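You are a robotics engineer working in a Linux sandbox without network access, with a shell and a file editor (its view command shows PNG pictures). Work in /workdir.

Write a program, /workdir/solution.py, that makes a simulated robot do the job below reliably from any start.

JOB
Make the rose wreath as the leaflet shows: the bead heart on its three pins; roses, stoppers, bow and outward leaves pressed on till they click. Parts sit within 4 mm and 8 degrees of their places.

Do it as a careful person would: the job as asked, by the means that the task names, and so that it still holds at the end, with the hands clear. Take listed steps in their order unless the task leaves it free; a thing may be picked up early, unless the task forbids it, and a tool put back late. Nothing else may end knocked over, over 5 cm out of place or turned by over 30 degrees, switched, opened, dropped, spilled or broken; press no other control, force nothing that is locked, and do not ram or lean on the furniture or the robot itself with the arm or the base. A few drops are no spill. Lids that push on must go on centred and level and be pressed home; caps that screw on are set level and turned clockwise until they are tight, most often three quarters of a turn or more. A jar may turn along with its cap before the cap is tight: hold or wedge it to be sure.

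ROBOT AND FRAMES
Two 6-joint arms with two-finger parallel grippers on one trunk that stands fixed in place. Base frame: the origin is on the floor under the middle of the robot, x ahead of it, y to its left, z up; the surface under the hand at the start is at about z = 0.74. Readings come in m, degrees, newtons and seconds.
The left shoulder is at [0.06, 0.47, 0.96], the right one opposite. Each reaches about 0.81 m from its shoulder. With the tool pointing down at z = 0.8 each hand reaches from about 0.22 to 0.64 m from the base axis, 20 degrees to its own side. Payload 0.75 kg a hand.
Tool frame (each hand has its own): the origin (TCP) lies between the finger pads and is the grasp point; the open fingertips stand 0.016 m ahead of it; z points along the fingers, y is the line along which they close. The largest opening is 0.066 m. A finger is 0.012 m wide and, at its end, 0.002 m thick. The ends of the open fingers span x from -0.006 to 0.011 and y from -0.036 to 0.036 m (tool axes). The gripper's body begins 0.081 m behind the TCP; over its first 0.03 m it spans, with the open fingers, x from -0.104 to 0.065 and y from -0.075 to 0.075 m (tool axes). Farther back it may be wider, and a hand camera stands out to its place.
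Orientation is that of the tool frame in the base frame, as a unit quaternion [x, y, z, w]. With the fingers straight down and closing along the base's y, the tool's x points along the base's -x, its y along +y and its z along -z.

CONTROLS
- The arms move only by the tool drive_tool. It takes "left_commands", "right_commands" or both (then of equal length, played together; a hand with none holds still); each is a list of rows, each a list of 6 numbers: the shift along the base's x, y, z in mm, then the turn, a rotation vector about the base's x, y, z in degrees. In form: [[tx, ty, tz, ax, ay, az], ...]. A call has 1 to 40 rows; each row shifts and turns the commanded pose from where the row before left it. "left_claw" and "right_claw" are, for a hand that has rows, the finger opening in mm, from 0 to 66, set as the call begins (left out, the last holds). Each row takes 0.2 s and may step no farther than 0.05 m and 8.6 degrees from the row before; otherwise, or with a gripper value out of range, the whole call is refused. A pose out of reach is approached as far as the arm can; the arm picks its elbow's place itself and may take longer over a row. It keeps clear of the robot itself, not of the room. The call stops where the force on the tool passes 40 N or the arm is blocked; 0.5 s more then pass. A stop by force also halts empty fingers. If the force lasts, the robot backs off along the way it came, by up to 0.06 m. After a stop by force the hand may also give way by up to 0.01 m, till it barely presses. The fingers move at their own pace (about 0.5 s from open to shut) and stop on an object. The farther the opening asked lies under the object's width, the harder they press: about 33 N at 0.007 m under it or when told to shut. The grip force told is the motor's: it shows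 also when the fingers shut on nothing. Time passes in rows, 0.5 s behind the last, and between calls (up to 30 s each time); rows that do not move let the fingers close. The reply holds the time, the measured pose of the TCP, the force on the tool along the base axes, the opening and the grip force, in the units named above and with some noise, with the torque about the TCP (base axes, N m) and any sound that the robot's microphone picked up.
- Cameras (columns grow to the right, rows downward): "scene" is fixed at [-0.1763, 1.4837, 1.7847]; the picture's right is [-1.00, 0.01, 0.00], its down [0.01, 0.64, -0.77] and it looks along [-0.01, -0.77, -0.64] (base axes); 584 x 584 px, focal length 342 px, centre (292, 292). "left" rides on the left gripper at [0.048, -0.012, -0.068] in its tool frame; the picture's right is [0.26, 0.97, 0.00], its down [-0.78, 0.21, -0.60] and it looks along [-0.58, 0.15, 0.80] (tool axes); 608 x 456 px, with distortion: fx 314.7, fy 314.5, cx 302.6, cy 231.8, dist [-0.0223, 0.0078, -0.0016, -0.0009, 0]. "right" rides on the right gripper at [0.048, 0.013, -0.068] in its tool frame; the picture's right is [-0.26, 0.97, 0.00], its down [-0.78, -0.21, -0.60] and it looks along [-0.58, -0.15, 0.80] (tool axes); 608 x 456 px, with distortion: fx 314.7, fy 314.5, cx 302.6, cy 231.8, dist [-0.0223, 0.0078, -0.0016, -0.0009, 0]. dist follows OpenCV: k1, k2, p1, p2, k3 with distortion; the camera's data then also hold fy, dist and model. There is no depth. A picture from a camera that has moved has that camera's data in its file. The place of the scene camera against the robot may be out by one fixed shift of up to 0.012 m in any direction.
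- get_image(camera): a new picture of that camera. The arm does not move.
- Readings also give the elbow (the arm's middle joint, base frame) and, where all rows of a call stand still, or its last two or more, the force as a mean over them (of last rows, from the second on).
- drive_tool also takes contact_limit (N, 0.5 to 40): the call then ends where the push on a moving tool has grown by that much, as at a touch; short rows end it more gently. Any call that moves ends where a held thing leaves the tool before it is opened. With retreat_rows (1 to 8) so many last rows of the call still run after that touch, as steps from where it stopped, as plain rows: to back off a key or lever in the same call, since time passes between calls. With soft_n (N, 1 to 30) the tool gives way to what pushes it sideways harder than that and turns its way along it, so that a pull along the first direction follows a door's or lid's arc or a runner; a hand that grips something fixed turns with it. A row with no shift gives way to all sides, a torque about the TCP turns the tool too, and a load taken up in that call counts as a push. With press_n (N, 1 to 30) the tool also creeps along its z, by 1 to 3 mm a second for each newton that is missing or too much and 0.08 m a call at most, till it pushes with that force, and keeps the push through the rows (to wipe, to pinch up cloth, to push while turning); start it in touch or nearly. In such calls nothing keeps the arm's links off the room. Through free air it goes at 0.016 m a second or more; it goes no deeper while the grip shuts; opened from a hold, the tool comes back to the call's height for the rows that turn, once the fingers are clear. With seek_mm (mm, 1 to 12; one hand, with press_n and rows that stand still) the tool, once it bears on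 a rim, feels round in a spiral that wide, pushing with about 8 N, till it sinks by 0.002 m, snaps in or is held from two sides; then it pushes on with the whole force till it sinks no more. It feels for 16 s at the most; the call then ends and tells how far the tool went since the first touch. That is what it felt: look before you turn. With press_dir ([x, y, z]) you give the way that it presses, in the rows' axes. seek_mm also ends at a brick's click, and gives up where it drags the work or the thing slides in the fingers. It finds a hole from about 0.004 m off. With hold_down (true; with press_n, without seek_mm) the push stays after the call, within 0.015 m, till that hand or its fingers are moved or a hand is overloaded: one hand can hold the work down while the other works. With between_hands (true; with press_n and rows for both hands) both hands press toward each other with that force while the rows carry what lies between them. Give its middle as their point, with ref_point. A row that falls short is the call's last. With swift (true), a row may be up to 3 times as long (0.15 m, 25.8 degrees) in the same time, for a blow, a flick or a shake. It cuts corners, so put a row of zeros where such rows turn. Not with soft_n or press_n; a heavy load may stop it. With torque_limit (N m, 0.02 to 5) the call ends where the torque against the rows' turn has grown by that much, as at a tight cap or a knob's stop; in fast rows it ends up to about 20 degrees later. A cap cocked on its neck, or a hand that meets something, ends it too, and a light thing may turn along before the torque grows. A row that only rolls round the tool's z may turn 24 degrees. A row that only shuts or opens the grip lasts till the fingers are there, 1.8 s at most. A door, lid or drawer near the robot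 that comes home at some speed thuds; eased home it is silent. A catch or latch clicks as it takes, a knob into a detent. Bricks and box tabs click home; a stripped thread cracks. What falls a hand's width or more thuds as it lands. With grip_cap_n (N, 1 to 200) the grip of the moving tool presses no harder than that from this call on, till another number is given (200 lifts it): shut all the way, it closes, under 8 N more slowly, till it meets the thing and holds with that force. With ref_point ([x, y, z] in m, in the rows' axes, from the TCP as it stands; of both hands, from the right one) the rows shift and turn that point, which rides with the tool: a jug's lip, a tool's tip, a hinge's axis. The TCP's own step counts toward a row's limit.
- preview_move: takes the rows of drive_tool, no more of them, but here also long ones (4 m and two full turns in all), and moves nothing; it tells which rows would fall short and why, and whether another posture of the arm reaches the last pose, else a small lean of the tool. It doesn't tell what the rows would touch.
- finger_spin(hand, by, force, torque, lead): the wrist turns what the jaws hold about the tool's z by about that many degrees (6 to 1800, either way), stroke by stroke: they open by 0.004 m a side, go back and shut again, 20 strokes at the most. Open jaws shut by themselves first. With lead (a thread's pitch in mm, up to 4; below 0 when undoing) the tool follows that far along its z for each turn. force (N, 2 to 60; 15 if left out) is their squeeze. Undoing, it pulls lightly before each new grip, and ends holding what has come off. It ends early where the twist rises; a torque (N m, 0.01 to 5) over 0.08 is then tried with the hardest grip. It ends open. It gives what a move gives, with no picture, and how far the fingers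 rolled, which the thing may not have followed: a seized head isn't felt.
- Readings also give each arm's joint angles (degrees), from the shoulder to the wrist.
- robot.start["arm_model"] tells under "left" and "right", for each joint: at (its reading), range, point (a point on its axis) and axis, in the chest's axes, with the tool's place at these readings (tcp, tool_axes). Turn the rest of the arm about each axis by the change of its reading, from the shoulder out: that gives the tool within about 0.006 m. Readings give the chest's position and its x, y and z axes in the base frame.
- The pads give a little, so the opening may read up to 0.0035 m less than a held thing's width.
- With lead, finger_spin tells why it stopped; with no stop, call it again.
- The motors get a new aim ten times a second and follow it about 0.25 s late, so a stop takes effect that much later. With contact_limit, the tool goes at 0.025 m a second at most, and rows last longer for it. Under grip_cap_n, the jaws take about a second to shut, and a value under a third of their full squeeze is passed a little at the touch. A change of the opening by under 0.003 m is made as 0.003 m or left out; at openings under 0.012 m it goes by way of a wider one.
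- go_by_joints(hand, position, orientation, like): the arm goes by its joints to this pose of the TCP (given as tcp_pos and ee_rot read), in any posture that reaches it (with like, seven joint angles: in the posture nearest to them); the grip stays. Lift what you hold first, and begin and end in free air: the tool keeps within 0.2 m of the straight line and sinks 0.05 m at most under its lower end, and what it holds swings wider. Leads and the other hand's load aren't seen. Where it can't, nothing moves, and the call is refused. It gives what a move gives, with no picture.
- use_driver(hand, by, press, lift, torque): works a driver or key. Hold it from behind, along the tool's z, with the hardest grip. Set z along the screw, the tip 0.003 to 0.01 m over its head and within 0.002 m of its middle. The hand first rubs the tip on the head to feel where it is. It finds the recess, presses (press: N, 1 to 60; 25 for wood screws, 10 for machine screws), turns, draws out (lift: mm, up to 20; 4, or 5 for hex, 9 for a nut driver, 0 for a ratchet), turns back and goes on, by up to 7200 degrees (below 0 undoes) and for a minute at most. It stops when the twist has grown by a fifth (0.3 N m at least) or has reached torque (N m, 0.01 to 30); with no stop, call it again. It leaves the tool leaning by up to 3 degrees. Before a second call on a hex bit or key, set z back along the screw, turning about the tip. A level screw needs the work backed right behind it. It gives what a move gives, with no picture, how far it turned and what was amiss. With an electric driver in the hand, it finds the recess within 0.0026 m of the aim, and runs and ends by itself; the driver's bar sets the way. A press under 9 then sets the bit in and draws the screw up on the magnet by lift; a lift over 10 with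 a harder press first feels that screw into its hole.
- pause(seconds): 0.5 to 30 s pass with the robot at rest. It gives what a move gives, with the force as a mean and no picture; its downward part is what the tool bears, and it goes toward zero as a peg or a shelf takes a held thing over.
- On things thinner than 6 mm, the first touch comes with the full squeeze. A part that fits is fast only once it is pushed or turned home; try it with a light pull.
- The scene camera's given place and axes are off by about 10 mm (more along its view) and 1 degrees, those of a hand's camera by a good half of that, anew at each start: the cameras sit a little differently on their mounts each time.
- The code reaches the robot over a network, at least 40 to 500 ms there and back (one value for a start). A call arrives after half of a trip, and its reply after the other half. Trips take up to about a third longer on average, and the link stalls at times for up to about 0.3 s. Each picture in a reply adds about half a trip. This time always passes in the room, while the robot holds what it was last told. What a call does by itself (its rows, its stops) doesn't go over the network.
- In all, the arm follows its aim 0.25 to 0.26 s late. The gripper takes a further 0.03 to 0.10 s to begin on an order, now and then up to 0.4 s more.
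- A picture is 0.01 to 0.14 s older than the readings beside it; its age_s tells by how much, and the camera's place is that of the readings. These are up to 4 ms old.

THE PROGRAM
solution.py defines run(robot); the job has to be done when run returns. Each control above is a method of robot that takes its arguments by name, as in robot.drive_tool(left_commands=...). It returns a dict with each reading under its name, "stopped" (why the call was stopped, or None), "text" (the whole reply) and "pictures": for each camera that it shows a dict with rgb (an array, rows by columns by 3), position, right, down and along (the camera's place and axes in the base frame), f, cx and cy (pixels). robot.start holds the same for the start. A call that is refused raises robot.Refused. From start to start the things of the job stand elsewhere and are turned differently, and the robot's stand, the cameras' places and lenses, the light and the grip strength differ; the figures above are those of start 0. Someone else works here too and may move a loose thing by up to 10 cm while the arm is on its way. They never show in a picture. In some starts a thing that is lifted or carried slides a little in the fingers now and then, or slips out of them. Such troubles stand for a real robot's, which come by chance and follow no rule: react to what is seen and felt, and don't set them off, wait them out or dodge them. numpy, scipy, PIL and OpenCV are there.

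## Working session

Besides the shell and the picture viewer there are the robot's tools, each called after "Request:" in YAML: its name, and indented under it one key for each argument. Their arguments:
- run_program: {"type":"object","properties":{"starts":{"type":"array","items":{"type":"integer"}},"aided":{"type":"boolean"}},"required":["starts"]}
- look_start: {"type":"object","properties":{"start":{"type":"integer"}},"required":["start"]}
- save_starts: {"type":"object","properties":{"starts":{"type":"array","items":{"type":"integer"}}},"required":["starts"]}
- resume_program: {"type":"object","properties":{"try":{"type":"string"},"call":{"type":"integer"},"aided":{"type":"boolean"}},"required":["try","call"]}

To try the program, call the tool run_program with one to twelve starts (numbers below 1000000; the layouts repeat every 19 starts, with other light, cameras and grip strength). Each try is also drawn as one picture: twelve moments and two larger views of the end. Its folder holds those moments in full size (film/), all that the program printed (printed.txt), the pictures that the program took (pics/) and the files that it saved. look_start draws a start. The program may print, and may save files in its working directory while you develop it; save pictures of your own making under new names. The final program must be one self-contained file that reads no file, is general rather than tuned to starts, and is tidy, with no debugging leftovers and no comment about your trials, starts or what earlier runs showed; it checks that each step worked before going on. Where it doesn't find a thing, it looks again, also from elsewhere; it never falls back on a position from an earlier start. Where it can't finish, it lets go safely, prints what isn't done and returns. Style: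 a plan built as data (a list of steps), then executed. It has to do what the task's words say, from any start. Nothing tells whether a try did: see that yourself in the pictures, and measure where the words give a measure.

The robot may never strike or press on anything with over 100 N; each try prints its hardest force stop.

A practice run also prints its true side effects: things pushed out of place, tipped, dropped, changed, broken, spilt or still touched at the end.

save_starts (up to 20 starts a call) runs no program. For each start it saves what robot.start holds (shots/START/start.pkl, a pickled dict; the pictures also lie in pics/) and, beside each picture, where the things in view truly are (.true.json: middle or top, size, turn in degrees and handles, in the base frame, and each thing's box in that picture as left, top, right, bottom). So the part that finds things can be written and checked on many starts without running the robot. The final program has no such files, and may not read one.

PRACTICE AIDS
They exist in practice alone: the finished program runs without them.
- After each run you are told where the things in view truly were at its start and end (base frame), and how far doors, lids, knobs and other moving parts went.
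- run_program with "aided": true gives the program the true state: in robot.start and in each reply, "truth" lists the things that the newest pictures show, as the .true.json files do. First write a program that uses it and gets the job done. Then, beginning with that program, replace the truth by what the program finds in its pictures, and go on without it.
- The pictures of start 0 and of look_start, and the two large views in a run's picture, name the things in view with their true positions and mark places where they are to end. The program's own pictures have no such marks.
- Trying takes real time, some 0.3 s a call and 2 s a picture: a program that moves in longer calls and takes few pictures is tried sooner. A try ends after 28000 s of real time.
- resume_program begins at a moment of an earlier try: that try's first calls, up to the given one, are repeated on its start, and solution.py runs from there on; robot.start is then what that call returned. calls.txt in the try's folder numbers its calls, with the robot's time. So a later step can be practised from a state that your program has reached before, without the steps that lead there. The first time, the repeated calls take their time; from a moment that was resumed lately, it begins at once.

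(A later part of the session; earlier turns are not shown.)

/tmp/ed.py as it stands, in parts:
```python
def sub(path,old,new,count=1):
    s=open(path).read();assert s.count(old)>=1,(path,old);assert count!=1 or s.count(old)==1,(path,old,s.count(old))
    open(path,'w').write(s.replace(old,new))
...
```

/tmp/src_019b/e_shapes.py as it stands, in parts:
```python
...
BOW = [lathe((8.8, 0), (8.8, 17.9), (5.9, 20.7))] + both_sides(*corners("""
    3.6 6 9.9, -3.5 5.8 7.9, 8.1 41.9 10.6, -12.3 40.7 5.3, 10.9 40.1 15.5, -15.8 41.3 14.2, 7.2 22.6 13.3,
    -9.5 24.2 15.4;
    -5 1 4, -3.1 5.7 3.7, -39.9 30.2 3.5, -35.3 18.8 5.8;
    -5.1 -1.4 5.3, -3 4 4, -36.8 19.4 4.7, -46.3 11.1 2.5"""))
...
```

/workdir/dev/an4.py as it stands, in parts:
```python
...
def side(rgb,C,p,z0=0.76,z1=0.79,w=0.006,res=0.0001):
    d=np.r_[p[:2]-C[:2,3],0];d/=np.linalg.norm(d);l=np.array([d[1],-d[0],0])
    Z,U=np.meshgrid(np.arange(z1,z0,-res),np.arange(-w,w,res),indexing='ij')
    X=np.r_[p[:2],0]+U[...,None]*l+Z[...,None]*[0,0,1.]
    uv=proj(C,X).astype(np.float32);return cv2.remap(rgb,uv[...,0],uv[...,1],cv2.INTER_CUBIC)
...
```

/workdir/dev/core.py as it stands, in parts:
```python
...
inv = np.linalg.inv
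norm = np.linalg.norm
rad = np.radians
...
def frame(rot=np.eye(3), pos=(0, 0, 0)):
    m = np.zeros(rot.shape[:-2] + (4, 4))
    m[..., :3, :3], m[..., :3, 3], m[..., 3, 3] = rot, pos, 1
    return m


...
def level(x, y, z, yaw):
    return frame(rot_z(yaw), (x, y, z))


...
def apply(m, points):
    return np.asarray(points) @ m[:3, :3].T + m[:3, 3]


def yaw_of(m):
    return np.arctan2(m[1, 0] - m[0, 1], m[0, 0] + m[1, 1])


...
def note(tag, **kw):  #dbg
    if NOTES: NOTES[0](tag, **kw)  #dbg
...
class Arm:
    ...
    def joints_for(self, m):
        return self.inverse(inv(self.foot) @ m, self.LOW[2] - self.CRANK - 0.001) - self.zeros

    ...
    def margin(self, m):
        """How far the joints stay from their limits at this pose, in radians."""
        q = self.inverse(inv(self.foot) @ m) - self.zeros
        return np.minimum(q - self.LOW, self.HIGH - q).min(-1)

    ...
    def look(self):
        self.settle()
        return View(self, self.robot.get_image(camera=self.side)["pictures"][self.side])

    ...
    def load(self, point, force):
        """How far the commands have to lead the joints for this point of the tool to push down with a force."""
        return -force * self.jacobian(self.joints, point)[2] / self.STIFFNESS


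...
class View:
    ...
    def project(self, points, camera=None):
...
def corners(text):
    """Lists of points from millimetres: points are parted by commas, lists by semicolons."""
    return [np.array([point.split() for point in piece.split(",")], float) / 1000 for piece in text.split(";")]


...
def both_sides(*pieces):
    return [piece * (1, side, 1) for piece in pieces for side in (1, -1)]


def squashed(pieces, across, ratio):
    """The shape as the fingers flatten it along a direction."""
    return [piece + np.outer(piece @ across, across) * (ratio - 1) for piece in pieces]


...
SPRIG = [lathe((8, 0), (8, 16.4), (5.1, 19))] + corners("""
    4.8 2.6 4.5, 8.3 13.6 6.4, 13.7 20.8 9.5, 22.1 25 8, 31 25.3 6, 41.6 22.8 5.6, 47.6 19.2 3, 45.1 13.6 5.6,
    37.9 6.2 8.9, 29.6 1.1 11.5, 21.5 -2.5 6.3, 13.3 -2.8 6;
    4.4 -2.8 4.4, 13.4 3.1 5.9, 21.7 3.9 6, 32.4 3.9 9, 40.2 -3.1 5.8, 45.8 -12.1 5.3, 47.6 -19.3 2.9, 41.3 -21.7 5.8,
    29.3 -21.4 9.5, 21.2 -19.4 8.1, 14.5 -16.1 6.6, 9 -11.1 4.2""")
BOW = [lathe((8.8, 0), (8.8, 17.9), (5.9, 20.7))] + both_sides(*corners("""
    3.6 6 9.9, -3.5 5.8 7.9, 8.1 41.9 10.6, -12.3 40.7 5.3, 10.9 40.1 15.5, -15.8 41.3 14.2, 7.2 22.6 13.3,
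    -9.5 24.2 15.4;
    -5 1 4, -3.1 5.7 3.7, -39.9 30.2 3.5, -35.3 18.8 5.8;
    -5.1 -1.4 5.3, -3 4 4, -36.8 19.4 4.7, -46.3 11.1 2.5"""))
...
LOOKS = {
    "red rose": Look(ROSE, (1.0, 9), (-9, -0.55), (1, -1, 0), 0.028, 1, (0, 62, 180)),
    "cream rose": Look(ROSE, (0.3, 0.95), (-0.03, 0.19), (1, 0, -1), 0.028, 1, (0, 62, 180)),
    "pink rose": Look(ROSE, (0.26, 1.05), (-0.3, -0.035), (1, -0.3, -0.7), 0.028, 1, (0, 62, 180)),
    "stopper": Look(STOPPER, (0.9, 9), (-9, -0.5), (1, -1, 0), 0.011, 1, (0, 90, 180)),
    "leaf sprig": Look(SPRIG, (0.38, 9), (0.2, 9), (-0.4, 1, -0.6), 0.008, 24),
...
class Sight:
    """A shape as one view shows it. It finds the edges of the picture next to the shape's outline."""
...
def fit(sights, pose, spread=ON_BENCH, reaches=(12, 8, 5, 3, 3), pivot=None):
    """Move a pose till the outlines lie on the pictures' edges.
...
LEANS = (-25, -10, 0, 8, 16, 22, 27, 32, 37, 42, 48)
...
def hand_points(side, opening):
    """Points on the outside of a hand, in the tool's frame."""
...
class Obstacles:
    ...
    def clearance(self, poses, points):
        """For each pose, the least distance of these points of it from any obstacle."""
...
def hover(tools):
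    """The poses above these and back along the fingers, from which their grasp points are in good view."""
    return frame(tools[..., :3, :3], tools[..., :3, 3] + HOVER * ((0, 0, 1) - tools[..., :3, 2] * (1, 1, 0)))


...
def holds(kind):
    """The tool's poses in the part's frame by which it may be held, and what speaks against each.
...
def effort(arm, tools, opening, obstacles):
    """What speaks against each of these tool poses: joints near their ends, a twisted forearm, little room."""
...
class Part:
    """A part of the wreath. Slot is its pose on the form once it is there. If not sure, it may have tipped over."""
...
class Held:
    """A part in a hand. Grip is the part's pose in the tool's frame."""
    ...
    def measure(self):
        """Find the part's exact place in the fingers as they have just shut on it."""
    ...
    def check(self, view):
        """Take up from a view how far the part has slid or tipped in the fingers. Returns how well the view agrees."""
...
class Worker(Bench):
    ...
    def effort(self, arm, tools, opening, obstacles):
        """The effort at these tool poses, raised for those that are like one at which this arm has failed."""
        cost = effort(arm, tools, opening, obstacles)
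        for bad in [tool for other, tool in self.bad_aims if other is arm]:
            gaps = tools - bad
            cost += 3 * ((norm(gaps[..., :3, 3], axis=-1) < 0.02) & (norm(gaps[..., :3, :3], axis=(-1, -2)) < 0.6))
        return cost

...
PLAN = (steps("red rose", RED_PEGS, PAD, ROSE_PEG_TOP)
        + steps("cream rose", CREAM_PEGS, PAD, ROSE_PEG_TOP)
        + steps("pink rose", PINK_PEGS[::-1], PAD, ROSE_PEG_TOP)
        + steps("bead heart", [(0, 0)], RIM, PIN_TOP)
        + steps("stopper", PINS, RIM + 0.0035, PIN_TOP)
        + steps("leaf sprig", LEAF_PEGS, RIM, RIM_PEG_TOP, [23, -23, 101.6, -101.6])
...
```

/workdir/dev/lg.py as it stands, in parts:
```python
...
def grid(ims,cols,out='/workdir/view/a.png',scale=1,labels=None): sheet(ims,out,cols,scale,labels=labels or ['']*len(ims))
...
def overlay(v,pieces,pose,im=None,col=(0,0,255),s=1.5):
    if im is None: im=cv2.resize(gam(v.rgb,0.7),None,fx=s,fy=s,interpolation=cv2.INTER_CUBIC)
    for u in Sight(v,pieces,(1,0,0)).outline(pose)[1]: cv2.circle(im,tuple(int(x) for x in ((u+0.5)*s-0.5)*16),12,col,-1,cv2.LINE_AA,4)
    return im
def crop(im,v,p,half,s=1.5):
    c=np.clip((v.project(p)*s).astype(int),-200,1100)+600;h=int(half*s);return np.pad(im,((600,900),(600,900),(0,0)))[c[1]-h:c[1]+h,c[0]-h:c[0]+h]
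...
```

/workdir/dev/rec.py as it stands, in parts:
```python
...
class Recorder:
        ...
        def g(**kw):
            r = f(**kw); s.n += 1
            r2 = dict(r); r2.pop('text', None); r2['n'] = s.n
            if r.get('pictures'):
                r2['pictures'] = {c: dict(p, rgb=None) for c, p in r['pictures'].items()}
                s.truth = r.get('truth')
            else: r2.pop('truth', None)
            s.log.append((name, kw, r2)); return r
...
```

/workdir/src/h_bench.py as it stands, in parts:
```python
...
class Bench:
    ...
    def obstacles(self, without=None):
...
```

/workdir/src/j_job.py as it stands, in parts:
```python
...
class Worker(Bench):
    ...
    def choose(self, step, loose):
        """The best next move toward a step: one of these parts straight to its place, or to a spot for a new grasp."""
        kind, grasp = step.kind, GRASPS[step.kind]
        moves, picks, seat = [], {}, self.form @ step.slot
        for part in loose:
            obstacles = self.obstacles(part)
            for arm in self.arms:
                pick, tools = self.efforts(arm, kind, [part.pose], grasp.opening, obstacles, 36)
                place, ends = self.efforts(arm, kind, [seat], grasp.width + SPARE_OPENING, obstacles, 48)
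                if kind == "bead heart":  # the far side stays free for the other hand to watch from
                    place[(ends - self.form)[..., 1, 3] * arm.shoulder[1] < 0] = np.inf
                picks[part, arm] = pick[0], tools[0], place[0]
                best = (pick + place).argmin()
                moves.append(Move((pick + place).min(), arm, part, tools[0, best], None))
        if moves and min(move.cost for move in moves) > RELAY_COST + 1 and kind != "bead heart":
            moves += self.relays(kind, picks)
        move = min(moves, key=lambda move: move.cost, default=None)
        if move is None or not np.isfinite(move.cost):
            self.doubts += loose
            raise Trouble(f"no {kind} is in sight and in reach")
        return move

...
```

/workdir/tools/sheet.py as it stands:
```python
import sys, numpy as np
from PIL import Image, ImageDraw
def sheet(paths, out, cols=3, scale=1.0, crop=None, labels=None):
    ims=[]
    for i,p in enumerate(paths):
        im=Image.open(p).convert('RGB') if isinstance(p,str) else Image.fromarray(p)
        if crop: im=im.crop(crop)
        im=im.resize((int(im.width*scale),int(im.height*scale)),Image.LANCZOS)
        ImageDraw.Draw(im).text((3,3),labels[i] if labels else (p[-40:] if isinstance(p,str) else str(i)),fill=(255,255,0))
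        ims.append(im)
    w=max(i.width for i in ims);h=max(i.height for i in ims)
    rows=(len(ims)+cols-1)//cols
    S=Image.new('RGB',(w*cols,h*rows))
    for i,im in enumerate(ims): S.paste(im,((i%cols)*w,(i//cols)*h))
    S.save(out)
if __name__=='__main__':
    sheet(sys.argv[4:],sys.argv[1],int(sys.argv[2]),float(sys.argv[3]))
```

```bash
cd /workdir; cat > /tmp/e.py <<'E'
import sys; sys.path.insert(0,'/workdir/dev')
import core
from lg import *
from multiprocessing import Pool
core.say=lambda *a,**k:None
R=[r for r in pickle.load(open('/tmp/leaves.pkl','rb')) if r['kind']==sys.argv[1]]
loop=corners("""3 6.5 9.9, -2 5 8.5, 3 7 7, -2 7 7, 11 42 9, -15 42 10, 10.9 39 15.5, -15 40 15, 11.5 38 4, -15 38 6, 7.2 25 14, -9.5 24 15, 7 26 3.5, -7 27 3.5""")[0]
NEW=[BOW[0]]+both_sides(loop)+BOW[3:]
class A:
    def __init__(s): s.v=None
    def read(s,n): return s.v.opening if n=='grip_width' else 30
    @property
    def pose(s): return s.v.tool
def run1(a):
    r,new=a
    if new: core.LOOKS['bow']=core.LOOKS['bow']._replace(pieces=NEW)
    else: core.LOOKS['bow']=core.LOOKS['bow']._replace(pieces=BOW)
    arm=A();s=r['views'][1];arm.v=s
    part=core.Part(r['kind'],s.note['pose'])
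    h=core.Held(arm,part,s);h.measure();qs=[]
    for v in r['views'][2:4]:
        arm.v=v;qs.append(h.check(v))
    est=np.degrees(yaw_of(inv(r['g0'])@h.grip))
    return est,qs[-1],h.grip,h.pieces
if __name__=='__main__':
  with Pool(2) as p: O=[p.map(run1,[(r,n) for r in R]) for n in (0,1)]
  ims=[];labels=[]
  for r,a,b in sorted(zip(R,*O),key=lambda t:t[0]['heading']):
    print(r['run'][9:],r['side'][0],'h%.0f'%r['heading'],'logged err %.1f old %.1f q%.2f new %.1f q%.2f'%(r['err'],r['true']-a[0],a[1],r['true']-b[0],b[1]))
    if r['run'][9:] in('41','37','32','42','46','55','26','25'):
        v=r['views'][3];ims.append(crop(overlay(v,b[3],v.tool@b[2]),v,apply(v.tool,(0,0,0.02)),130));labels.append(r['run'][9:])
  print([np.sqrt(np.mean([(r['true']-a[0])**2 for r,a in zip(R,o)])) for o in O])
  grid(ims,4,labels=labels)
E
grep -n "^class Part" -A22 src/h_bench.py; time python3 /tmp/e.py bow
```

```text
19:class Part:
20-    """A part of the wreath. Slot is its pose on the form once it is there. If not sure, it may have tipped over."""
21-
22-    def __init__(self, kind, pose, sure=True):
23-        self.kind, self.pose, self.sure, self.slot = kind, pose, sure, None
24-        self.look, self.grasp = LOOKS[kind], GRASPS[kind]
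25-
26-    @property
27-    def middle(self):
28-        return apply(self.pose, np.mean(self.grasp.posts, 0)[:3] * (1, 1, 0))
29-
30-
31-class Bench:
32-    """The two arms and what their cameras have found."""
33-
34-    def __init__(self, robot):
35-        self.robot = robot
36-        self.arms = [Arm(robot, side) for side in HANDS]
37-        self.form = self.form_home = self.leaflet = self.bare = None
38-        self.parts, self.clutter = [], []
39-        self.busy, self.doubts, self.surveys = set(self.arms), [], 0
40-
41-    @property
32 r h-165 logged err 4.1 old 1.4 q0.53 new 1.8 q0.62
43 r h-165 logged err -0.3 old 0.3 q0.63 new -0.1 q0.79
20 r h-165 logged err 1.8 old 0.2 q0.80 new -0.2 q0.86
26 l h-165 logged err 1.7 old -0.0 q0.44 new 1.6 q0.40
40 r h-165 logged err 2.4 old 2.4 q0.66 new 1.5 q0.67
11 l h-90 logged err 0.7 old 0.8 q0.65 new 0.8 q0.68
38 l h-15 logged err -0.8 old -0.8 q0.73 new -1.3 q0.82
55 r h14 logged err 0.8 old 1.0 q0.63 new 1.1 q0.71
36 r h15 logged err 0.5 old 0.8 q0.56 new 1.3 q0.65
12 r h15 logged err 2.4 old 2.8 q0.62 new 2.6 q0.60
50 r h15 logged err 1.1 old 1.1 q0.58 new 0.4 q0.56
16 r h15 logged err -0.6 old -0.3 q0.65 new 0.5 q0.71
29 l h15 logged err 0.6 old -0.7 q0.74 new -0.3 q0.83
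54 r h15 logged err -0.9 old -0.8 q0.68 new -0.3 q0.72
2 r h90 logged err -0.2 old 0.0 q0.75 new -0.1 q0.78
25 l h150 logged err -2.6 old -2.9 q0.64 new -2.9 q0.70
37 l h165 logged err -3.1 old -2.3 q0.64 new -0.4 q0.68
22 l h165 logged err -1.8 old 0.7 q0.69 new 0.3 q0.82
23 l h165 logged err -1.6 old -0.5 q0.68 new -0.6 q0.79
49 l h165 logged err -1.3 old -1.3 q0.50 new -0.7 q0.67
52 l h165 logged err -1.7 old -1.6 q0.50 new 1.7 q0.53
42 l h165 logged err -1.7 old -1.7 q0.78 new -0.6 q0.69
28 l h165 logged err -2.3 old -0.7 q0.59 new -1.2 q0.62
41 l h165 logged err -4.9 old -3.3 q0.29 new -4.3 q0.44
34 l h165 logged err -2.2 old -0.1 q0.74 new 0.9 q0.77
46 r h165 logged err 0.1 old 0.2 q0.81 new 0.6 q0.84
[np.float64(1.449207846118968), np.float64(1.4452832152624118)]
real	0m11.037s
user	0m17.348s
sys	0m1.130s
```

View /workdir/view/a.png

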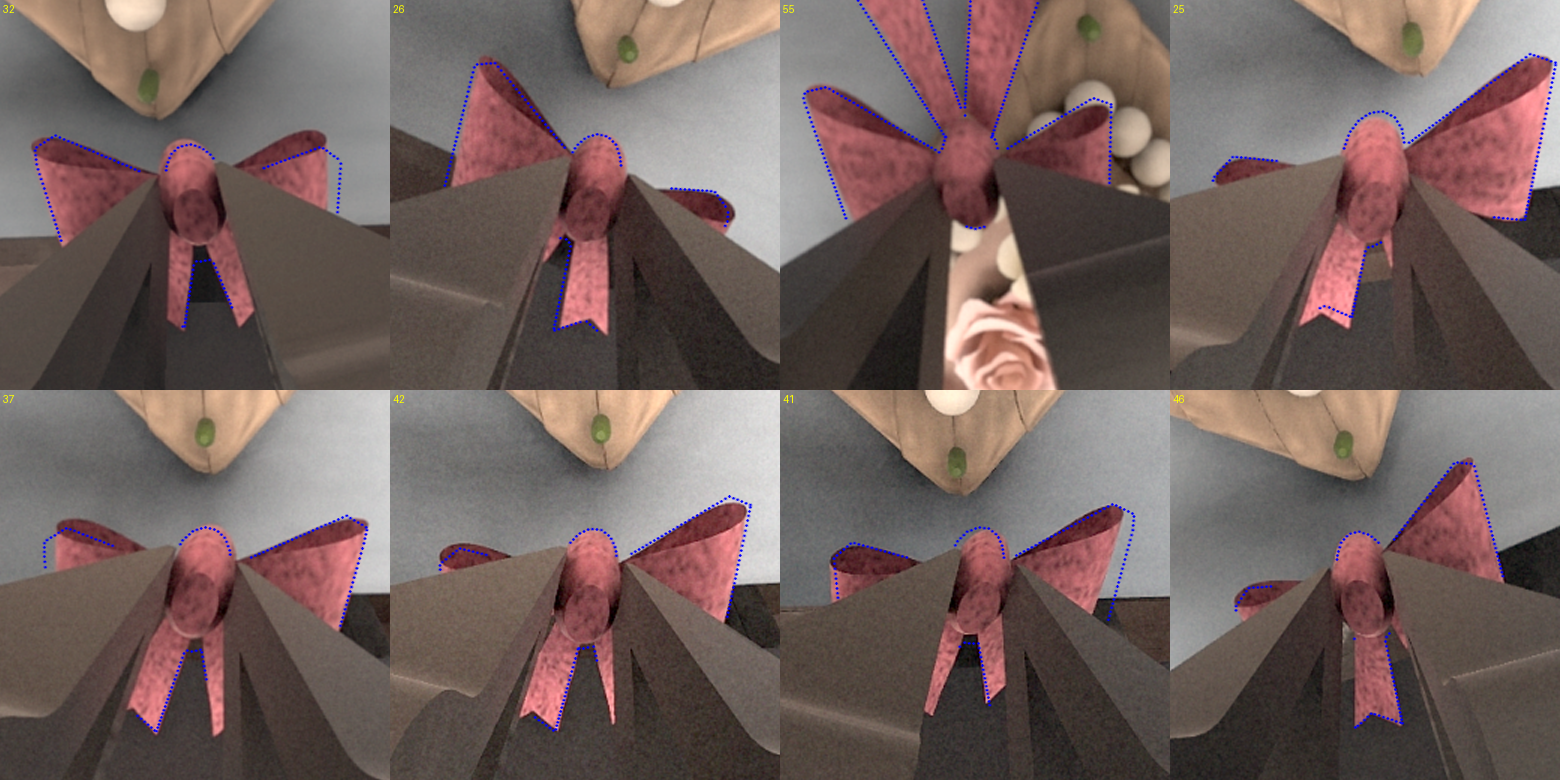

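```bash
cd /workdir; cat > /tmp/f.py <<'E'
import sys; sys.argv=['',sys.argv[1]]
exec(open('/tmp/e.py').read().split("if __name__")[0])
def variant(scale,bulge=0):
    def flattened(self,grip):
        pieces, ratio = self.part.look.pieces, (self.arm.read("grip_width") + 0.0009) / self.part.grasp.width*scale
        a=grip[1,:3];b=np.cross(a,(0,0,1));b/=norm(b)
        return squashed(squashed(pieces,a,min(ratio,1)),b,1+bulge)
    core.Held.flattened=flattened
def job(a):
    variant(*a[1]);return run1((a[0],sys.argv[1]=='bow'))[:2]
if __name__=='__main__':
    if sys.argv[1]!='bow': R=[r for r in R if not(r['lean']>12 and abs(r['heading'])<90)]
    for var in[(1,0),(0.96,0),(0.92,0),(0.96,0.03),(1,0.03)]:
        with Pool(2) as p: O=np.array(p.map(job,[(r,var) for r in R]))
        e=np.array([r['true'] for r in R])-O[:,0]
        print(var,'rms %.2f max'%np.sqrt(np.mean(e**2)),np.sort(abs(e))[-4:].round(1),'q %.2f min %.2f'%(O[:,1].mean(),O[:,1].min()),flush=True)
    if sys.argv[1]=='bow':
        for B in(BOW,NEW):
            q=[fit([Sight(r['views'][0],B,(1,-1,0))],r['views'][1].note['pose']) for r in R]
            print('hover q',np.mean([x.quality for x in q]),np.min([x.quality for x in q]),'yaw',np.std([np.degrees(yaw_of(inv(x.pose)@r['views'][1].note['pose'])) for x,r in zip(q,R)]))
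E
time python3 /tmp/f.py bow; time python3 /tmp/f.py 'leaf sprig'
```

```text
(1, 0) rms 1.45 max [1.8 2.6 2.9 4.3] q 0.69 min 0.40
(0.96, 0) rms 1.59 max [2.8 2.9 3.2 4.1] q 0.69 min 0.48
(0.92, 0) rms 1.70 max [2.5 3.3 3.6 3.7] q 0.62 min 0.38
(0.96, 0.03) rms 1.76 max [2.5 3.  3.8 3.9] q 0.67 min 0.48
(1, 0.03) rms 1.55 max [2.6 2.9 2.9 4.3] q 0.68 min 0.38
hover q 0.8830272417080478 0.76125467619305 yaw 0.011130370835264483
hover q 0.8489734275258891 0.8061766615587674 yaw 0.11569284000306163
(1, 0) rms 1.01 max [2.5 2.5 2.8 2.8] q 0.84 min 0.42
(0.96, 0) rms 1.30 max [2.7 2.8 2.9 3.7] q 0.81 min 0.37
(0.92, 0) rms 1.64 max [3.1 3.3 3.4 4.7] q 0.76 min 0.40
(0.96, 0.03) rms 1.79 max [3.4 3.5 3.9 4.2] q 0.78 min 0.41
(1, 0.03) rms 1.49 max [2.6 3.  3.2 3.3] q 0.80 min 0.39
real	0m26.130s
user	0m43.018s
sys	0m2.130s

real	0m47.288s
user	1m19.044s
sys	0m5.024s
```

```bash
cd /workdir; python3 - <<'E'
exec(open('/tmp/ed.py').read())
sub('src/e_shapes.py','''    3.6 6 9.9, -3.5 5.8 7.9, 8.1 41.9 10.6, -12.3 40.7 5.3, 10.9 40.1 15.5, -15.8 41.3 14.2, 7.2 22.6 13.3,
    -9.5 24.2 15.4;
''','''    3 6.5 9.9, -2 5 8.5, 3 7 7, -2 7 7, 11 42 9, -15 42 10, 10.9 39 15.5, -15 40 15, 11.5 38 4, -15 38 6, 7.2 25 14,
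    -9.5 24 15, 7 26 3.5, -7 27 3.5;
''')
sub('src/j_job.py','''                    place[(ends - self.form)[..., 1, 3] * arm.shoulder[1] < 0] = np.inf
''','''                    place[(ends - self.form)[..., 1, 3] * arm.shoulder[1] < 0] = np.inf
                if kind == "leaf sprig":  # from far behind the socket the camera can't see which way the leaves point
                    place += (np.maximum(-(inv(seat) @ ends @ arm.mount)[..., 0, 3] - 0.056, 0) / 0.005) ** 2
''')
E
python3 dev/build.py dev/rec.py dev/e8.py; cat dev/simplan.py
```

```text
from lg import *
import time
for run in sys.argv[1:]:
    if os.path.exists(f'/tmp/w{run}.pkl'): b=pickle.load(open(f'/tmp/w{run}.pkl','rb'));b.parts=[Part(p.kind,p.pose) for p in b.parts];b.bad_aims=[]
    else:
        V,arms,form=views_of(run,("survey",));V=V[:8];b=Worker(Fake(load(run)[0][0][2]));b.form=form
        b.take_stock(V)
        b.map_clutter(V);pickle.dump(b,open(f'/tmp/w{run}.pkl','wb'))
    for n,step in enumerate(PLAN):
        for k in range(3):
            try: m=b.choose(step,[p for p in b.parts if p.kind==step.kind and p.slot is None])
            except Trouble as t: print(t,end=' | ');break
            if n>=11 or m.spot is not None: print(f"{step.kind[:4]}{(step.slot[:2,3]*1e3).round()}{m.arm.side[0]} c{m.cost:.1f} l{np.degrees(np.arccos(-m.tool[2,2])):.0f}",'' if m.spot is None else f"via{(m.spot[:2,3]*1e3).round()}",end=' | ')
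            if n==11: print(apply(inv(m.part.pose)@m.tool,PINCH)*1e3,np.degrees(yaw_of(m.tool@np.diag([-1,1,-1,1]))))
            if m.spot is None: m.part.slot=step.slot;break
            m.part.pose=m.spot
    print('\n')
```

```bash
cd /workdir/dev; sed -i 's/if n>=11 or m.spot is not None: print/if n>=15: print/; /if n==11: print/d' simplan.py; sed -i 's/l{np.degrees(np.arccos(-m.tool\[2,2\])):.0f}"/l{np.degrees(np.arccos(-m.tool[2,2])):.0f} cam{(inv(m.part.pose)@m.tool@m.arm.mount)[0,3]*1e3:.0f}"/' simplan.py; (time python3 simplan.py 020_start43 020_start52 020_start42 020_start46 > /tmp/o1.txt) 2>&1 | grep real & python3 simplan.py 020_start40 020_start49 020_start50 020_start55 > /tmp/o2.txt; wait; cat /tmp/o1.txt /tmp/o2.txt | grep -v '^$'
```

```text
real	1m59.354s
leaf[141.  98.]l c0.1 l0 cam-45  | leaf[141. -98.]l c14.2 l0 cam-45 via[244.   4.] | leaf[141. -98.]r c13.1 l16 cam-62  | leaf[ 39. 150.]l c0.4 l0 cam45  | leaf[  39. -150.]l c7.3 l22 cam71 via[ 292. -140.] | leaf[  39. -150.]r c0.0 l0 cam-45  | bow[-126.    0.]l c6.5 l0 cam47  | 
leaf[141.  98.]l c0.1 l0 cam-45  | leaf[141. -98.]l c14.6 l8 cam-55 via[244. -92.] | leaf[141. -98.]r c12.2 l25 cam11  | leaf[ 39. 150.]l c0.0 l0 cam-45  | leaf[  39. -150.]l c7.2 l22 cam71 via[ 356. -108.] | leaf[  39. -150.]r c0.0 l0 cam-45  | bow[-126.    0.]l c6.4 l0 cam47  | 
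leaf[141.  98.]l c0.1 l0 cam-45  | leaf[141. -98.]l c14.9 l10 cam31 via[260. -92.] | leaf[141. -98.]r c12.2 l25 cam11  | leaf[ 39. 150.]l c0.1 l0 cam45  | leaf[  39. -150.]l c6.7 l16 cam65 via[356. -92.] | leaf[  39. -150.]r c0.0 l0 cam-45  | bow[-126.    0.]l c6.3 l0 cam47  | 
leaf[141.  98.]l c0.2 l0 cam-45  | leaf[141. -98.]l c14.0 l0 cam-45 via[244. -60.] | leaf[141. -98.]r c12.6 l25 cam11  | leaf[ 39. 150.]l c0.1 l0 cam45  | leaf[  39. -150.]l c5.1 l0 cam45 via[260. -12.] | leaf[  39. -150.]r c0.0 l0 cam-45  | bow[-126.    0.]r c6.7 l0 cam47  | 
leaf[141.  98.]l c0.1 l0 cam-45  | leaf[141. -98.]l c11.9 l25 cam8  | leaf[ 39. 150.]l c0.1 l0 cam45  | leaf[  39. -150.]l c7.5 l22 cam65 via[ 324. -124.] | leaf[  39. -150.]r c0.0 l0 cam-45  | bow[-126.    0.]r c6.4 l0 cam45  | 
leaf[141.  98.]l c0.2 l0 cam45  | leaf[141. -98.]l c15.7 l25 cam8  | leaf[ 39. 150.]l c0.6 l8 cam55  | leaf[  39. -150.]l c6.5 l16 cam65 via[ 276. -108.] | leaf[  39. -150.]r c0.0 l0 cam-45  | bow[-126.    0.]l c6.3 l0 cam-40  | 
leaf[141.  98.]l c0.1 l0 cam-45  | leaf[141. -98.]l c14.0 l0 cam-45 via[244. -60.] | leaf[141. -98.]r c12.6 l25 cam11  | leaf[ 39. 150.]l c0.0 l0 cam-45  | leaf[  39. -150.]l c7.0 l0 cam45 via[244.   4.] | leaf[  39. -150.]r c0.4 l8 cam-55  | bow[-126.    0.]r c6.5 l0 cam47  | 
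   strays stopper [(np.float32(0.215), [532.0, -614.0]), (np.float32(0.161), [312.0, -530.0]), (np.float32(0.157), [366.0, -576.0]), (np.float32(0.0), [478.0, -572.0])]
leaf[141.  98.]l c0.1 l0 cam-45  | leaf[141. -98.]l c15.6 l0 cam-40 via[244.   4.] | leaf[141. -98.]r c12.8 l16 cam-62  | leaf[ 39. 150.]l c1.0 l8 cam55  | leaf[  39. -150.]l c7.5 l10 cam31 via[244.   4.] | leaf[  39. -150.]r c0.0 l0 cam-45  | bow[-126.    0.]r c6.5 l0 cam47  | 
```

```bash
cd /workdir/dev; sed -n 1,165p ../src/h_bench.py; cat > /tmp/g.py <<'E'
import sys; sys.path.insert(0,'/workdir/dev')
from lg import *
for run in ['020_start43','020_start40','020_start49','020_start55']:
    b=pickle.load(open(f'/tmp/w{run}.pkl','rb'));b.parts=[Part(p.kind,p.pose) for p in b.parts];b.bad_aims=[]
    for step in PLAN[:16]:
        [p for p in b.parts if p.kind==step.kind and p.slot is None][0].slot=step.slot
    seat=b.form@PLAN[16].slot;ob=b.obstacles();ways,c=holds('leaf sprig');print(run,'form',b.form[:2,3],'seat',seat[:2,3])
    H=[(h,l) for h in range(0,360,15) for l in LEANS]
    for arm in b.arms:
        T=seat@ways;e=effort(arm,T,0.022,ob);pts=hand_points(arm.side,0.022)
        for i in np.argsort(e+c)[:7]:
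            if np.isfinite(e[i]): print('  ',arm.side[0],H[i],'e %.1f hold %.1f'%(e[i],c[i]),'q',np.degrees(arm.joints_for(T[i])).round(),'m %.0f'%np.degrees(min(arm.margin(T[i]),arm.margin(hover(T[i])))),'gap %.1f'%(ob.clearance(T[i:i+1],pts)[0]*1e3))
E
python3 /tmp/g.py
```

```text
# ---------------------------------------------------------------- what stands on the bench

STOCK = {"red rose": 2, "cream rose": 3, "pink rose": 6, "bead heart": 1, "leaf sprig": 4, "bow": 1, "stopper": 3}
CALIBRATION_VIEWS = [  # turn, lean, range and sideways offset
    (0, 0, 0.26, 0), (50, -5, 0.24, 0), (90, 0, 0.28, 0), (25, 22, 0.2, 0.05), (0, 35, 0.2, 0),
    (-25, 22, 0.2, -0.05), (-90, 0, 0.28, 0), (-50, -5, 0.24, 0), (0, -20, 0.22, 0), (20, 5, 0.18, -0.05)]
SURVEY_VIEWS = {"right": [(0.45, -0.13, 5), (0.45, -0.36, 5), (0.23, -0.36, 0), (0.23, -0.12, 0)],
                "left": [(0.46, 0.2, 5), (0.48, 0.5, 5), (0.23, 0.5, 0), (0.23, 0.22, 0)]}
SAFE_HEIGHT = TABLE + 0.105
MAT_TINTS = (-9, 0.14), (-0.08, 0.3)


def home_for(form):
    """Where the form is to be kept: where it stands, but in easy reach and with room for the bow before the deck."""
    x = apply(form, (*BOW_PEG, 0))[0] - DECK_EDGE
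    return shifted(form, (np.clip(x, 0.055, 0.085) - x, 0, 0))


class Part:
    """A part of the wreath. Slot is its pose on the form once it is there. If not sure, it may have tipped over."""

    def __init__(self, kind, pose, sure=True):
        self.kind, self.pose, self.sure, self.slot = kind, pose, sure, None
        self.look, self.grasp = LOOKS[kind], GRASPS[kind]

    @property
    def middle(self):
        return apply(self.pose, np.mean(self.grasp.posts, 0)[:3] * (1, 1, 0))


class Bench:
    """The two arms and what their cameras have found."""

    def __init__(self, robot):
        self.robot = robot
        self.arms = [Arm(robot, side) for side in HANDS]
        self.form = self.form_home = self.leaflet = self.bare = None
        self.parts, self.clutter = [], []
        self.busy, self.doubts, self.surveys = set(self.arms), [], 0

    @property
    def placed(self):
        return [part for part in self.parts if part.slot is not None]

    # -- moving about

    def obstacles(self, without=None):
        posts = list(self.clutter)
        if self.form is not None:
            posts += posts_at(FORM_POSTS + [(x, y, 0.0025, top) for x, y, _, top in GREEN_PEGS]
                              + [(x, y, 0.002, PIN_TOP) for x, y in PINS], self.form)
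        for part in self.others(without):
            posts += posts_at(part.grasp.posts, self.place_of(part))
        return Obstacles(posts, self.leaflet)

    def travel(self, arm, pose, hang=0.02, **options):
        """Take the tool up, across and down to a pose. Hang is how far a load reaches below the tool."""
        for other in self.busy - {arm}:
            self.park(other)
        self.busy.add(arm)
        here, lowest = arm.pose, SAFE_HEIGHT + hang - 0.02
        first, last = (arm.eased(raised(m, max(lowest - m[2, 3], 0))) for m in (here, pose))
        if norm(pose[:2, 3] - here[:2, 3]) < 0.012 and norm(turn_between(here, pose)) < rad(12):
            stopped = arm.glide(pose, **options)
        else:
            path = arm.line(here, first, 0.03) + self.crossing(arm, first, last)
            if norm(arm.eased(pose) - pose) > 0.001:  # a long swing may overshoot: near full reach, aim the rest anew
                stopped = arm.follow(path) or arm.glide(pose, 0.025, **options)
            else:
                stopped = arm.follow(path + arm.line(last, pose, 0.025), **options)
        if stopped:
            raise Trouble(f"the {arm.side} arm was stopped on its way")

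    def crossing(self, arm, first, last):
        """A swing from one pose to another, drawn in toward the shoulder where the leaflet is in the way."""
        q0, q1 = arm.joints_for(first), arm.joints_for(last)
        n = int(max(distance(first, last) / 0.035, abs(q1 - q0).max() / rad(8))) + 1
        obstacles, shares = Obstacles([], self.leaflet), np.arange(1, n + 1) / n
        for inward in (0, 0.04, 0.08, 0.12):
            poses = np.array([arm.pose_at(q0 + (q1 - q0) * t) for t in shares])
            poses[:, 2, 3] = first[2, 3] + (last[2, 3] - first[2, 3]) * shares
            outward = poses[:, :2, 3] - arm.shoulder[:2]
            poses[:, :2, 3] -= outward / norm(outward, axis=1)[:, None] * (inward * np.sin(np.pi * shares))[:, None]
            if n < 3 or obstacles.clearance(poses[:-1], hand_points(arm.side, 0.066)).min() > 0.008:
                break
        return [*arm.joints_for(arm.eased(poses[:-1])), q1]

    def park(self, arm):
        side = np.sign(arm.shoulder[1])
        self.busy = {arm}
        self.travel(arm, tool_pose((0.3, 0.42 * side, 0.98), rad(-12) * side, 0))
        self.busy = set()

    def view_from(self, arm, point, turn=0, lean=0, far=0.24, aside=0, shoot=True):
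        """Take a picture of a point from about this far; turn and lean are in degrees. None if out of reach."""
        pose = tool_pose((0, 0, 0), arm.bearing(point) + rad(turn), rad(lean))
        camera = pose @ arm.mount
        pose[:3, 3] = point + pose[:3, 1] * aside - camera[:3, :3] @ (0, -0.22, 0.975) * far - camera[:3, 3]
        pose[2, 3] = max(pose[2, 3], SAFE_HEIGHT)
        obstacles = Obstacles([], self.leaflet)
        for back in np.arange(0, 0.25, 0.01):
            there = shifted(pose, rot_z(arm.bearing(point)) @ (-back, 0, 0))
            if arm.margin(there) > 0.2 and obstacles.clearance(there, hand_points(arm.side, 0.066)) > 0.01:
                self.travel(arm, there, rest=3, claw=0.066)
                return arm.look() if shoot else None
        return None

    # -- the form

    def calibrate(self):
        """Learn how each arm and its camera truly stand. It begins anew if the form is moved meanwhile."""
        guesses = [guess_form(View(arm, self.robot.start["pictures"][arm.side])) for arm in self.arms]
        for least in (6, 6, 4):
            form = self.study_form(self.seek_form(guesses), least)
            if form is not None:
                self.form, self.form_home = form, home_for(form)
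                note("calib", errors=[a.errors for a in self.arms], form=form)  #dbg
                return
            guesses = []
            for arm in self.arms:
                arm.set_errors(np.zeros(18))
        raise Trouble("the cameras could not be calibrated on the form")

    def seek_form(self, guesses):
        """The form's rough pose: the best of these guesses, or of further ones from above the bench."""
        for arm, (x, y, lean) in [(arm, place) for arm in self.arms for place in SURVEY_VIEWS[arm.side][::-1]]:
            if any(score >= 6 for _, score in guesses):
                break
            self.travel(arm, tool_pose((x, y / 2, 1.03), 0, rad(lean)), rest=3)
            guesses = guesses + [guess_form(arm.look())]
        form, score = max(guesses, key=lambda guess: guess[1])
        say("form guess", score, len(guesses))  #dbg
        if score < 4:
            raise Trouble("the heart form was not found")
        return form

    def study_form(self, form, least):
        """Fit both arms to the form's pegs from many sides. Returns the form's pose if enough views agree on it."""
        views = []
        for arm in self.arms:
            for number, way in enumerate(CALIBRATION_VIEWS):
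                view = self.view_from(arm, apply(form, (0.02, 0, 0.03)), *way)
                if view is not None and match_pegs(view, form, 70) >= 6:
                    views.append(view)
                if views and number in (0, 2, len(CALIBRATION_VIEWS) - 1):
                    form = adjust(self.arms, views, form)
            misfits = np.array([np.median(norm(peg_gaps(view, form), axis=1)) for view in views])
            say("calib", arm.side, len(views), np.sort(misfits)[-3:], abs(arm.errors / ERROR_SPREAD).max(), arm.errors[:3] * 1e3, np.degrees(arm.errors[3:12]))  #dbg
            if sum(view.arm is arm for view in views) < least or (misfits > 1.2).sum() > 6 - least:
                return None
        return form if max(abs(arm.errors / ERROR_SPREAD).max() for arm in self.arms) < 27 / least else None

    def place_of(self, part):
        return part.pose if part.slot is None else self.form @ part.slot

    def others(self, part):
        return [other for other in self.parts if other is not part]

    def cover(self, view, parts):
        """Mask of what these parts cover in a view."""
        mask = np.zeros_like(view.fingers)
        for part in parts:
            mask |= view.cover(part.look.pieces, self.place_of(part))
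        return cv2.dilate(mask, disc(5))

020_start43 form [0.3799 0.0682] seat [ 0.5204 -0.03  ]
   l (345, 27) e 3.0 hold 2.6 q [-49.  65.  39.   6.  50. -14.] m 5 gap 4.2
   l (0, 32) e 5.8 hold 2.4 q [-52.  63.  43.  21.  46. -39.] m 7 gap 1.7
   l (0, 27) e 6.7 hold 1.6 q [-51.  68.  32.  15.  57. -33.] m 2 gap 6.8
   l (330, 27) e 6.6 hold 5.6 q [-46.  64.  40.  -4.  49.   9.] m 6 gap 0.5
   l (150, -25) e 11.3 hold 6.6 q [ -46.   65.   38.   -4.   52. -172.] m 2 gap -0.7
   l (180, -25) e 16.1 hold 2.6 q [-51.  69.  30.  13.  59. 148.] m 1 gap -0.0
   l (345, 32) e 17.1 hold 3.4 q [-49.  60.  49.   9.  39. -17.] m 10 gap -5.3
   r (15, 22) e 4.4 hold 2.0 q [ 49.  66.  35. -20.  68.  63.] m 4 gap 3.6
   r (15, 27) e 4.5 hold 2.6 q [ 51.  63.  42. -26.  63.  69.] m 7 gap 3.5
   r (30, 16) e 6.5 hold 4.4 q [ 47.  66.  34. -11.  68.  43.] m 4 gap 0.9
   r (195, -25) e 8.3 hold 3.6 q [  51.   63.   41.  -24.   64. -113.] m 7 gap 0.0
   r (30, 22) e 7.4 hold 5.0 q [ 48.  60.  46. -17.  58.  48.] m 10 gap -0.2
   r (30, 27) e 7.8 hold 5.6 q [ 49.  57.  53. -23.  51.  54.] m 13 gap -0.3
   r (75, 16) e 6.8 hold 6.7 q [ 43.  61.  43.   3.  60. -10.] m 9 gap -0.1
020_start40 form [0.3486 0.072 ] seat [ 0.491  -0.0235]
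   l (0, 22) e 1.8 hold 1.0 q [-52.  64.  39.  13.  58. -35.] m 6 gap 7.0
   l (0, 27) e 1.4 hold 1.6 q [-53.  60.  49.  18.  49. -40.] m 10 gap 6.8
   l (345, 22) e 2.2 hold 2.0 q [-50.  61.  44.   6.  53. -16.] m 9 gap 4.3
   l (345, 27) e 1.8 hold 2.6 q [-51.  57.  54.   9.  43. -19.] m 13 gap 4.2
   l (15, 27) e 4.6 hold 2.6 q [-55.  65.  38.  23.  60. -57.] m 5 gap 3.4
   l (0, 32) e 5.2 hold 2.4 q [-54.  57.  56.  25.  42. -47.] m 13 gap 1.7
   l (180, -25) e 7.1 hold 2.6 q [-53.  60.  48.  16.  51. 141.] m 10 gap -0.0
   r (15, 16) e 3.3 hold 1.4 q [ 50.  64.  38. -14.  70.  61.] m 6 gap 3.8
   r (0, 27) e 3.7 hold 1.6 q [ 54.  66.  36. -27.  73.  83.] m 4 gap 6.8
   r (15, 22) e 3.4 hold 2.0 q [ 52.  60.  46. -21.  63.  67.] m 10 gap 3.6
   r (0, 22) e 5.2 hold 1.0 q [ 53.  68.  32. -22.  76.  79.] m 2 gap 7.0
   r (15, 27) e 3.9 hold 2.6 q [ 54.  59.  51. -27.  59.  73.] m 11 gap 3.4
   r (195, -10) e 7.0 hold 1.6 q [  49.   68.   29.   -8.   77. -123.] m 2 gap 2.7
   r (30, 16) e 5.4 hold 4.4 q [ 49.  60.  46. -12.  63.  46.] m 10 gap 0.9
020_start49 form [0.3863 0.0763] seat [ 0.5284 -0.0195]
   l (0, 27) e 3.6 hold 1.6 q [-50.  67.  34.  15.  55. -34.] m 3 gap 6.8
   l (345, 27) e 2.7 hold 2.6 q [-48.  64.  41.   6.  49. -14.] m 6 gap 4.2
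   l (0, 32) e 5.6 hold 2.4 q [-51.  63.  45.  21.  46. -40.] m 7 gap 1.7
   l (330, 27) e 6.4 hold 5.6 q [-45.  63.  41.  -4.  49.   9.] m 7 gap 0.5
   l (180, -25) e 11.2 hold 2.6 q [-50.  68.  32.  13.  58. 147.] m 2 gap -0.0
   l (150, -25) e 10.6 hold 6.6 q [ -45.   64.   40.   -4.   51. -172.] m 2 gap -0.7
   l (345, 32) e 17.0 hold 3.4 q [-48.  60.  51.   9.  38. -17.] m 10 gap -5.3
   r (15, 27) e 8.5 hold 2.6 q [ 51.  68.  32. -25.  67.  65.] m 2 gap 3.4
   r (30, 22) e 8.2 hold 5.0 q [ 48.  65.  37. -16.  62.  46.] m 5 gap -0.2
   r (30, 27) e 8.1 hold 5.6 q [ 49.  61.  47. -22.  54.  52.] m 9 gap -0.3
   r (15, 32) e 10.9 hold 3.4 q [ 52.  65.  39. -31.  61.  71.] m 5 gap -0.8
   r (75, 16) e 8.0 hold 6.7 q [ 43.  66.  32.   3.  65. -11.] m 4 gap -0.1
   r (60, 22) e 7.7 hold 7.2 q [45. 59. 48. -3. 51.  8.] m 11 gap -0.8
   r (30, 32) e 8.6 hold 6.4 q [ 50.  58.  53. -29.  48.  59.] m 12 gap -0.4
020_start55 form [0.3798 0.0672] seat [ 0.5201 -0.0312]
   l (345, 27) e 3.0 hold 2.6 q [-49.  65.  38.   6.  50. -14.] m 5 gap 4.2
   l (0, 32) e 5.8 hold 2.4 q [-52.  64.  43.  20.  47. -39.] m 6 gap 1.7
   l (0, 27) e 7.9 hold 1.6 q [-51.  69.  31.  15.  57. -33.] m 1 gap 6.8
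   l (330, 27) e 6.7 hold 5.6 q [-47.  64.  39.  -4.  50.   9.] m 6 gap 0.5
   l (150, -25) e 11.3 hold 6.6 q [ -47.   65.   37.   -4.   53. -172.] m 2 gap -0.7
   l (180, -25) e 17.9 hold 2.6 q [-51.  70.  29.  13.  60. 148.] m 0 gap -0.1
   l (345, 32) e 17.1 hold 3.4 q [-49.  61.  49.   9.  39. -17.] m 9 gap -5.3
   r (15, 22) e 4.4 hold 2.0 q [ 49.  66.  36. -20.  68.  64.] m 4 gap 3.5
   r (15, 27) e 4.4 hold 2.6 q [ 51.  63.  43. -26.  62.  69.] m 7 gap 3.4
   r (30, 16) e 6.5 hold 4.4 q [ 47.  65.  35. -11.  68.  43.] m 5 gap 0.9
   r (195, -25) e 8.3 hold 3.6 q [  51.   63.   42.  -24.   63. -112.] m 7 gap -0.0
   r (30, 22) e 7.4 hold 5.0 q [ 48.  60.  47. -17.  58.  49.] m 10 gap -0.3
   r (30, 27) e 7.8 hold 5.6 q [ 49.  57.  54. -23.  51.  54.] m 13 gap -0.4
   r (75, 16) e 6.8 hold 6.7 q [ 43.  61.  44.   3.  60. -10.] m 9 gap -0.1
```

```bash
cd /workdir; cat > /tmp/d.py <<'E'
import sys; sys.path.insert(0,'/workdir/dev')
from lg import *
R=pickle.load(open('/tmp/leaves.pkl','rb'));ims=[];labels=[]
R=sorted([r for r in R if r['kind']!='bow' and r['lean']>12 and abs(r['heading'])<90],key=lambda r:r['true']-r['heading'])
for r in R:
    v=r['views'][-2];g=v.note['grip'];ratio=(v.opening+0.0009)/0.016
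    g0=r['g0'];gt=frame(g0[:3,:3],g[:3,3]*(1,0,1))@level(0,0,0,rad(r['true']))
    P=squashed(SPRIG,gt[1,:3],ratio);s=4
    im=overlay(v,P,v.tool@gt,s=s)
    c=(v.project(apply(v.tool@gt,(0.03,0,0.007)))*s).astype(int)
    ims.append(im[c[1]-110:c[1]+70,c[0]-130:c[0]+130]);labels.append(r['run'][9:]+r['side'][0]+' h%.0f l%.0f true %.1f'%(r['heading'],r['lean'],r['true']))
grid(ims,6,labels=labels)
E
python3 /tmp/d.py
```

```text
(no output)
```

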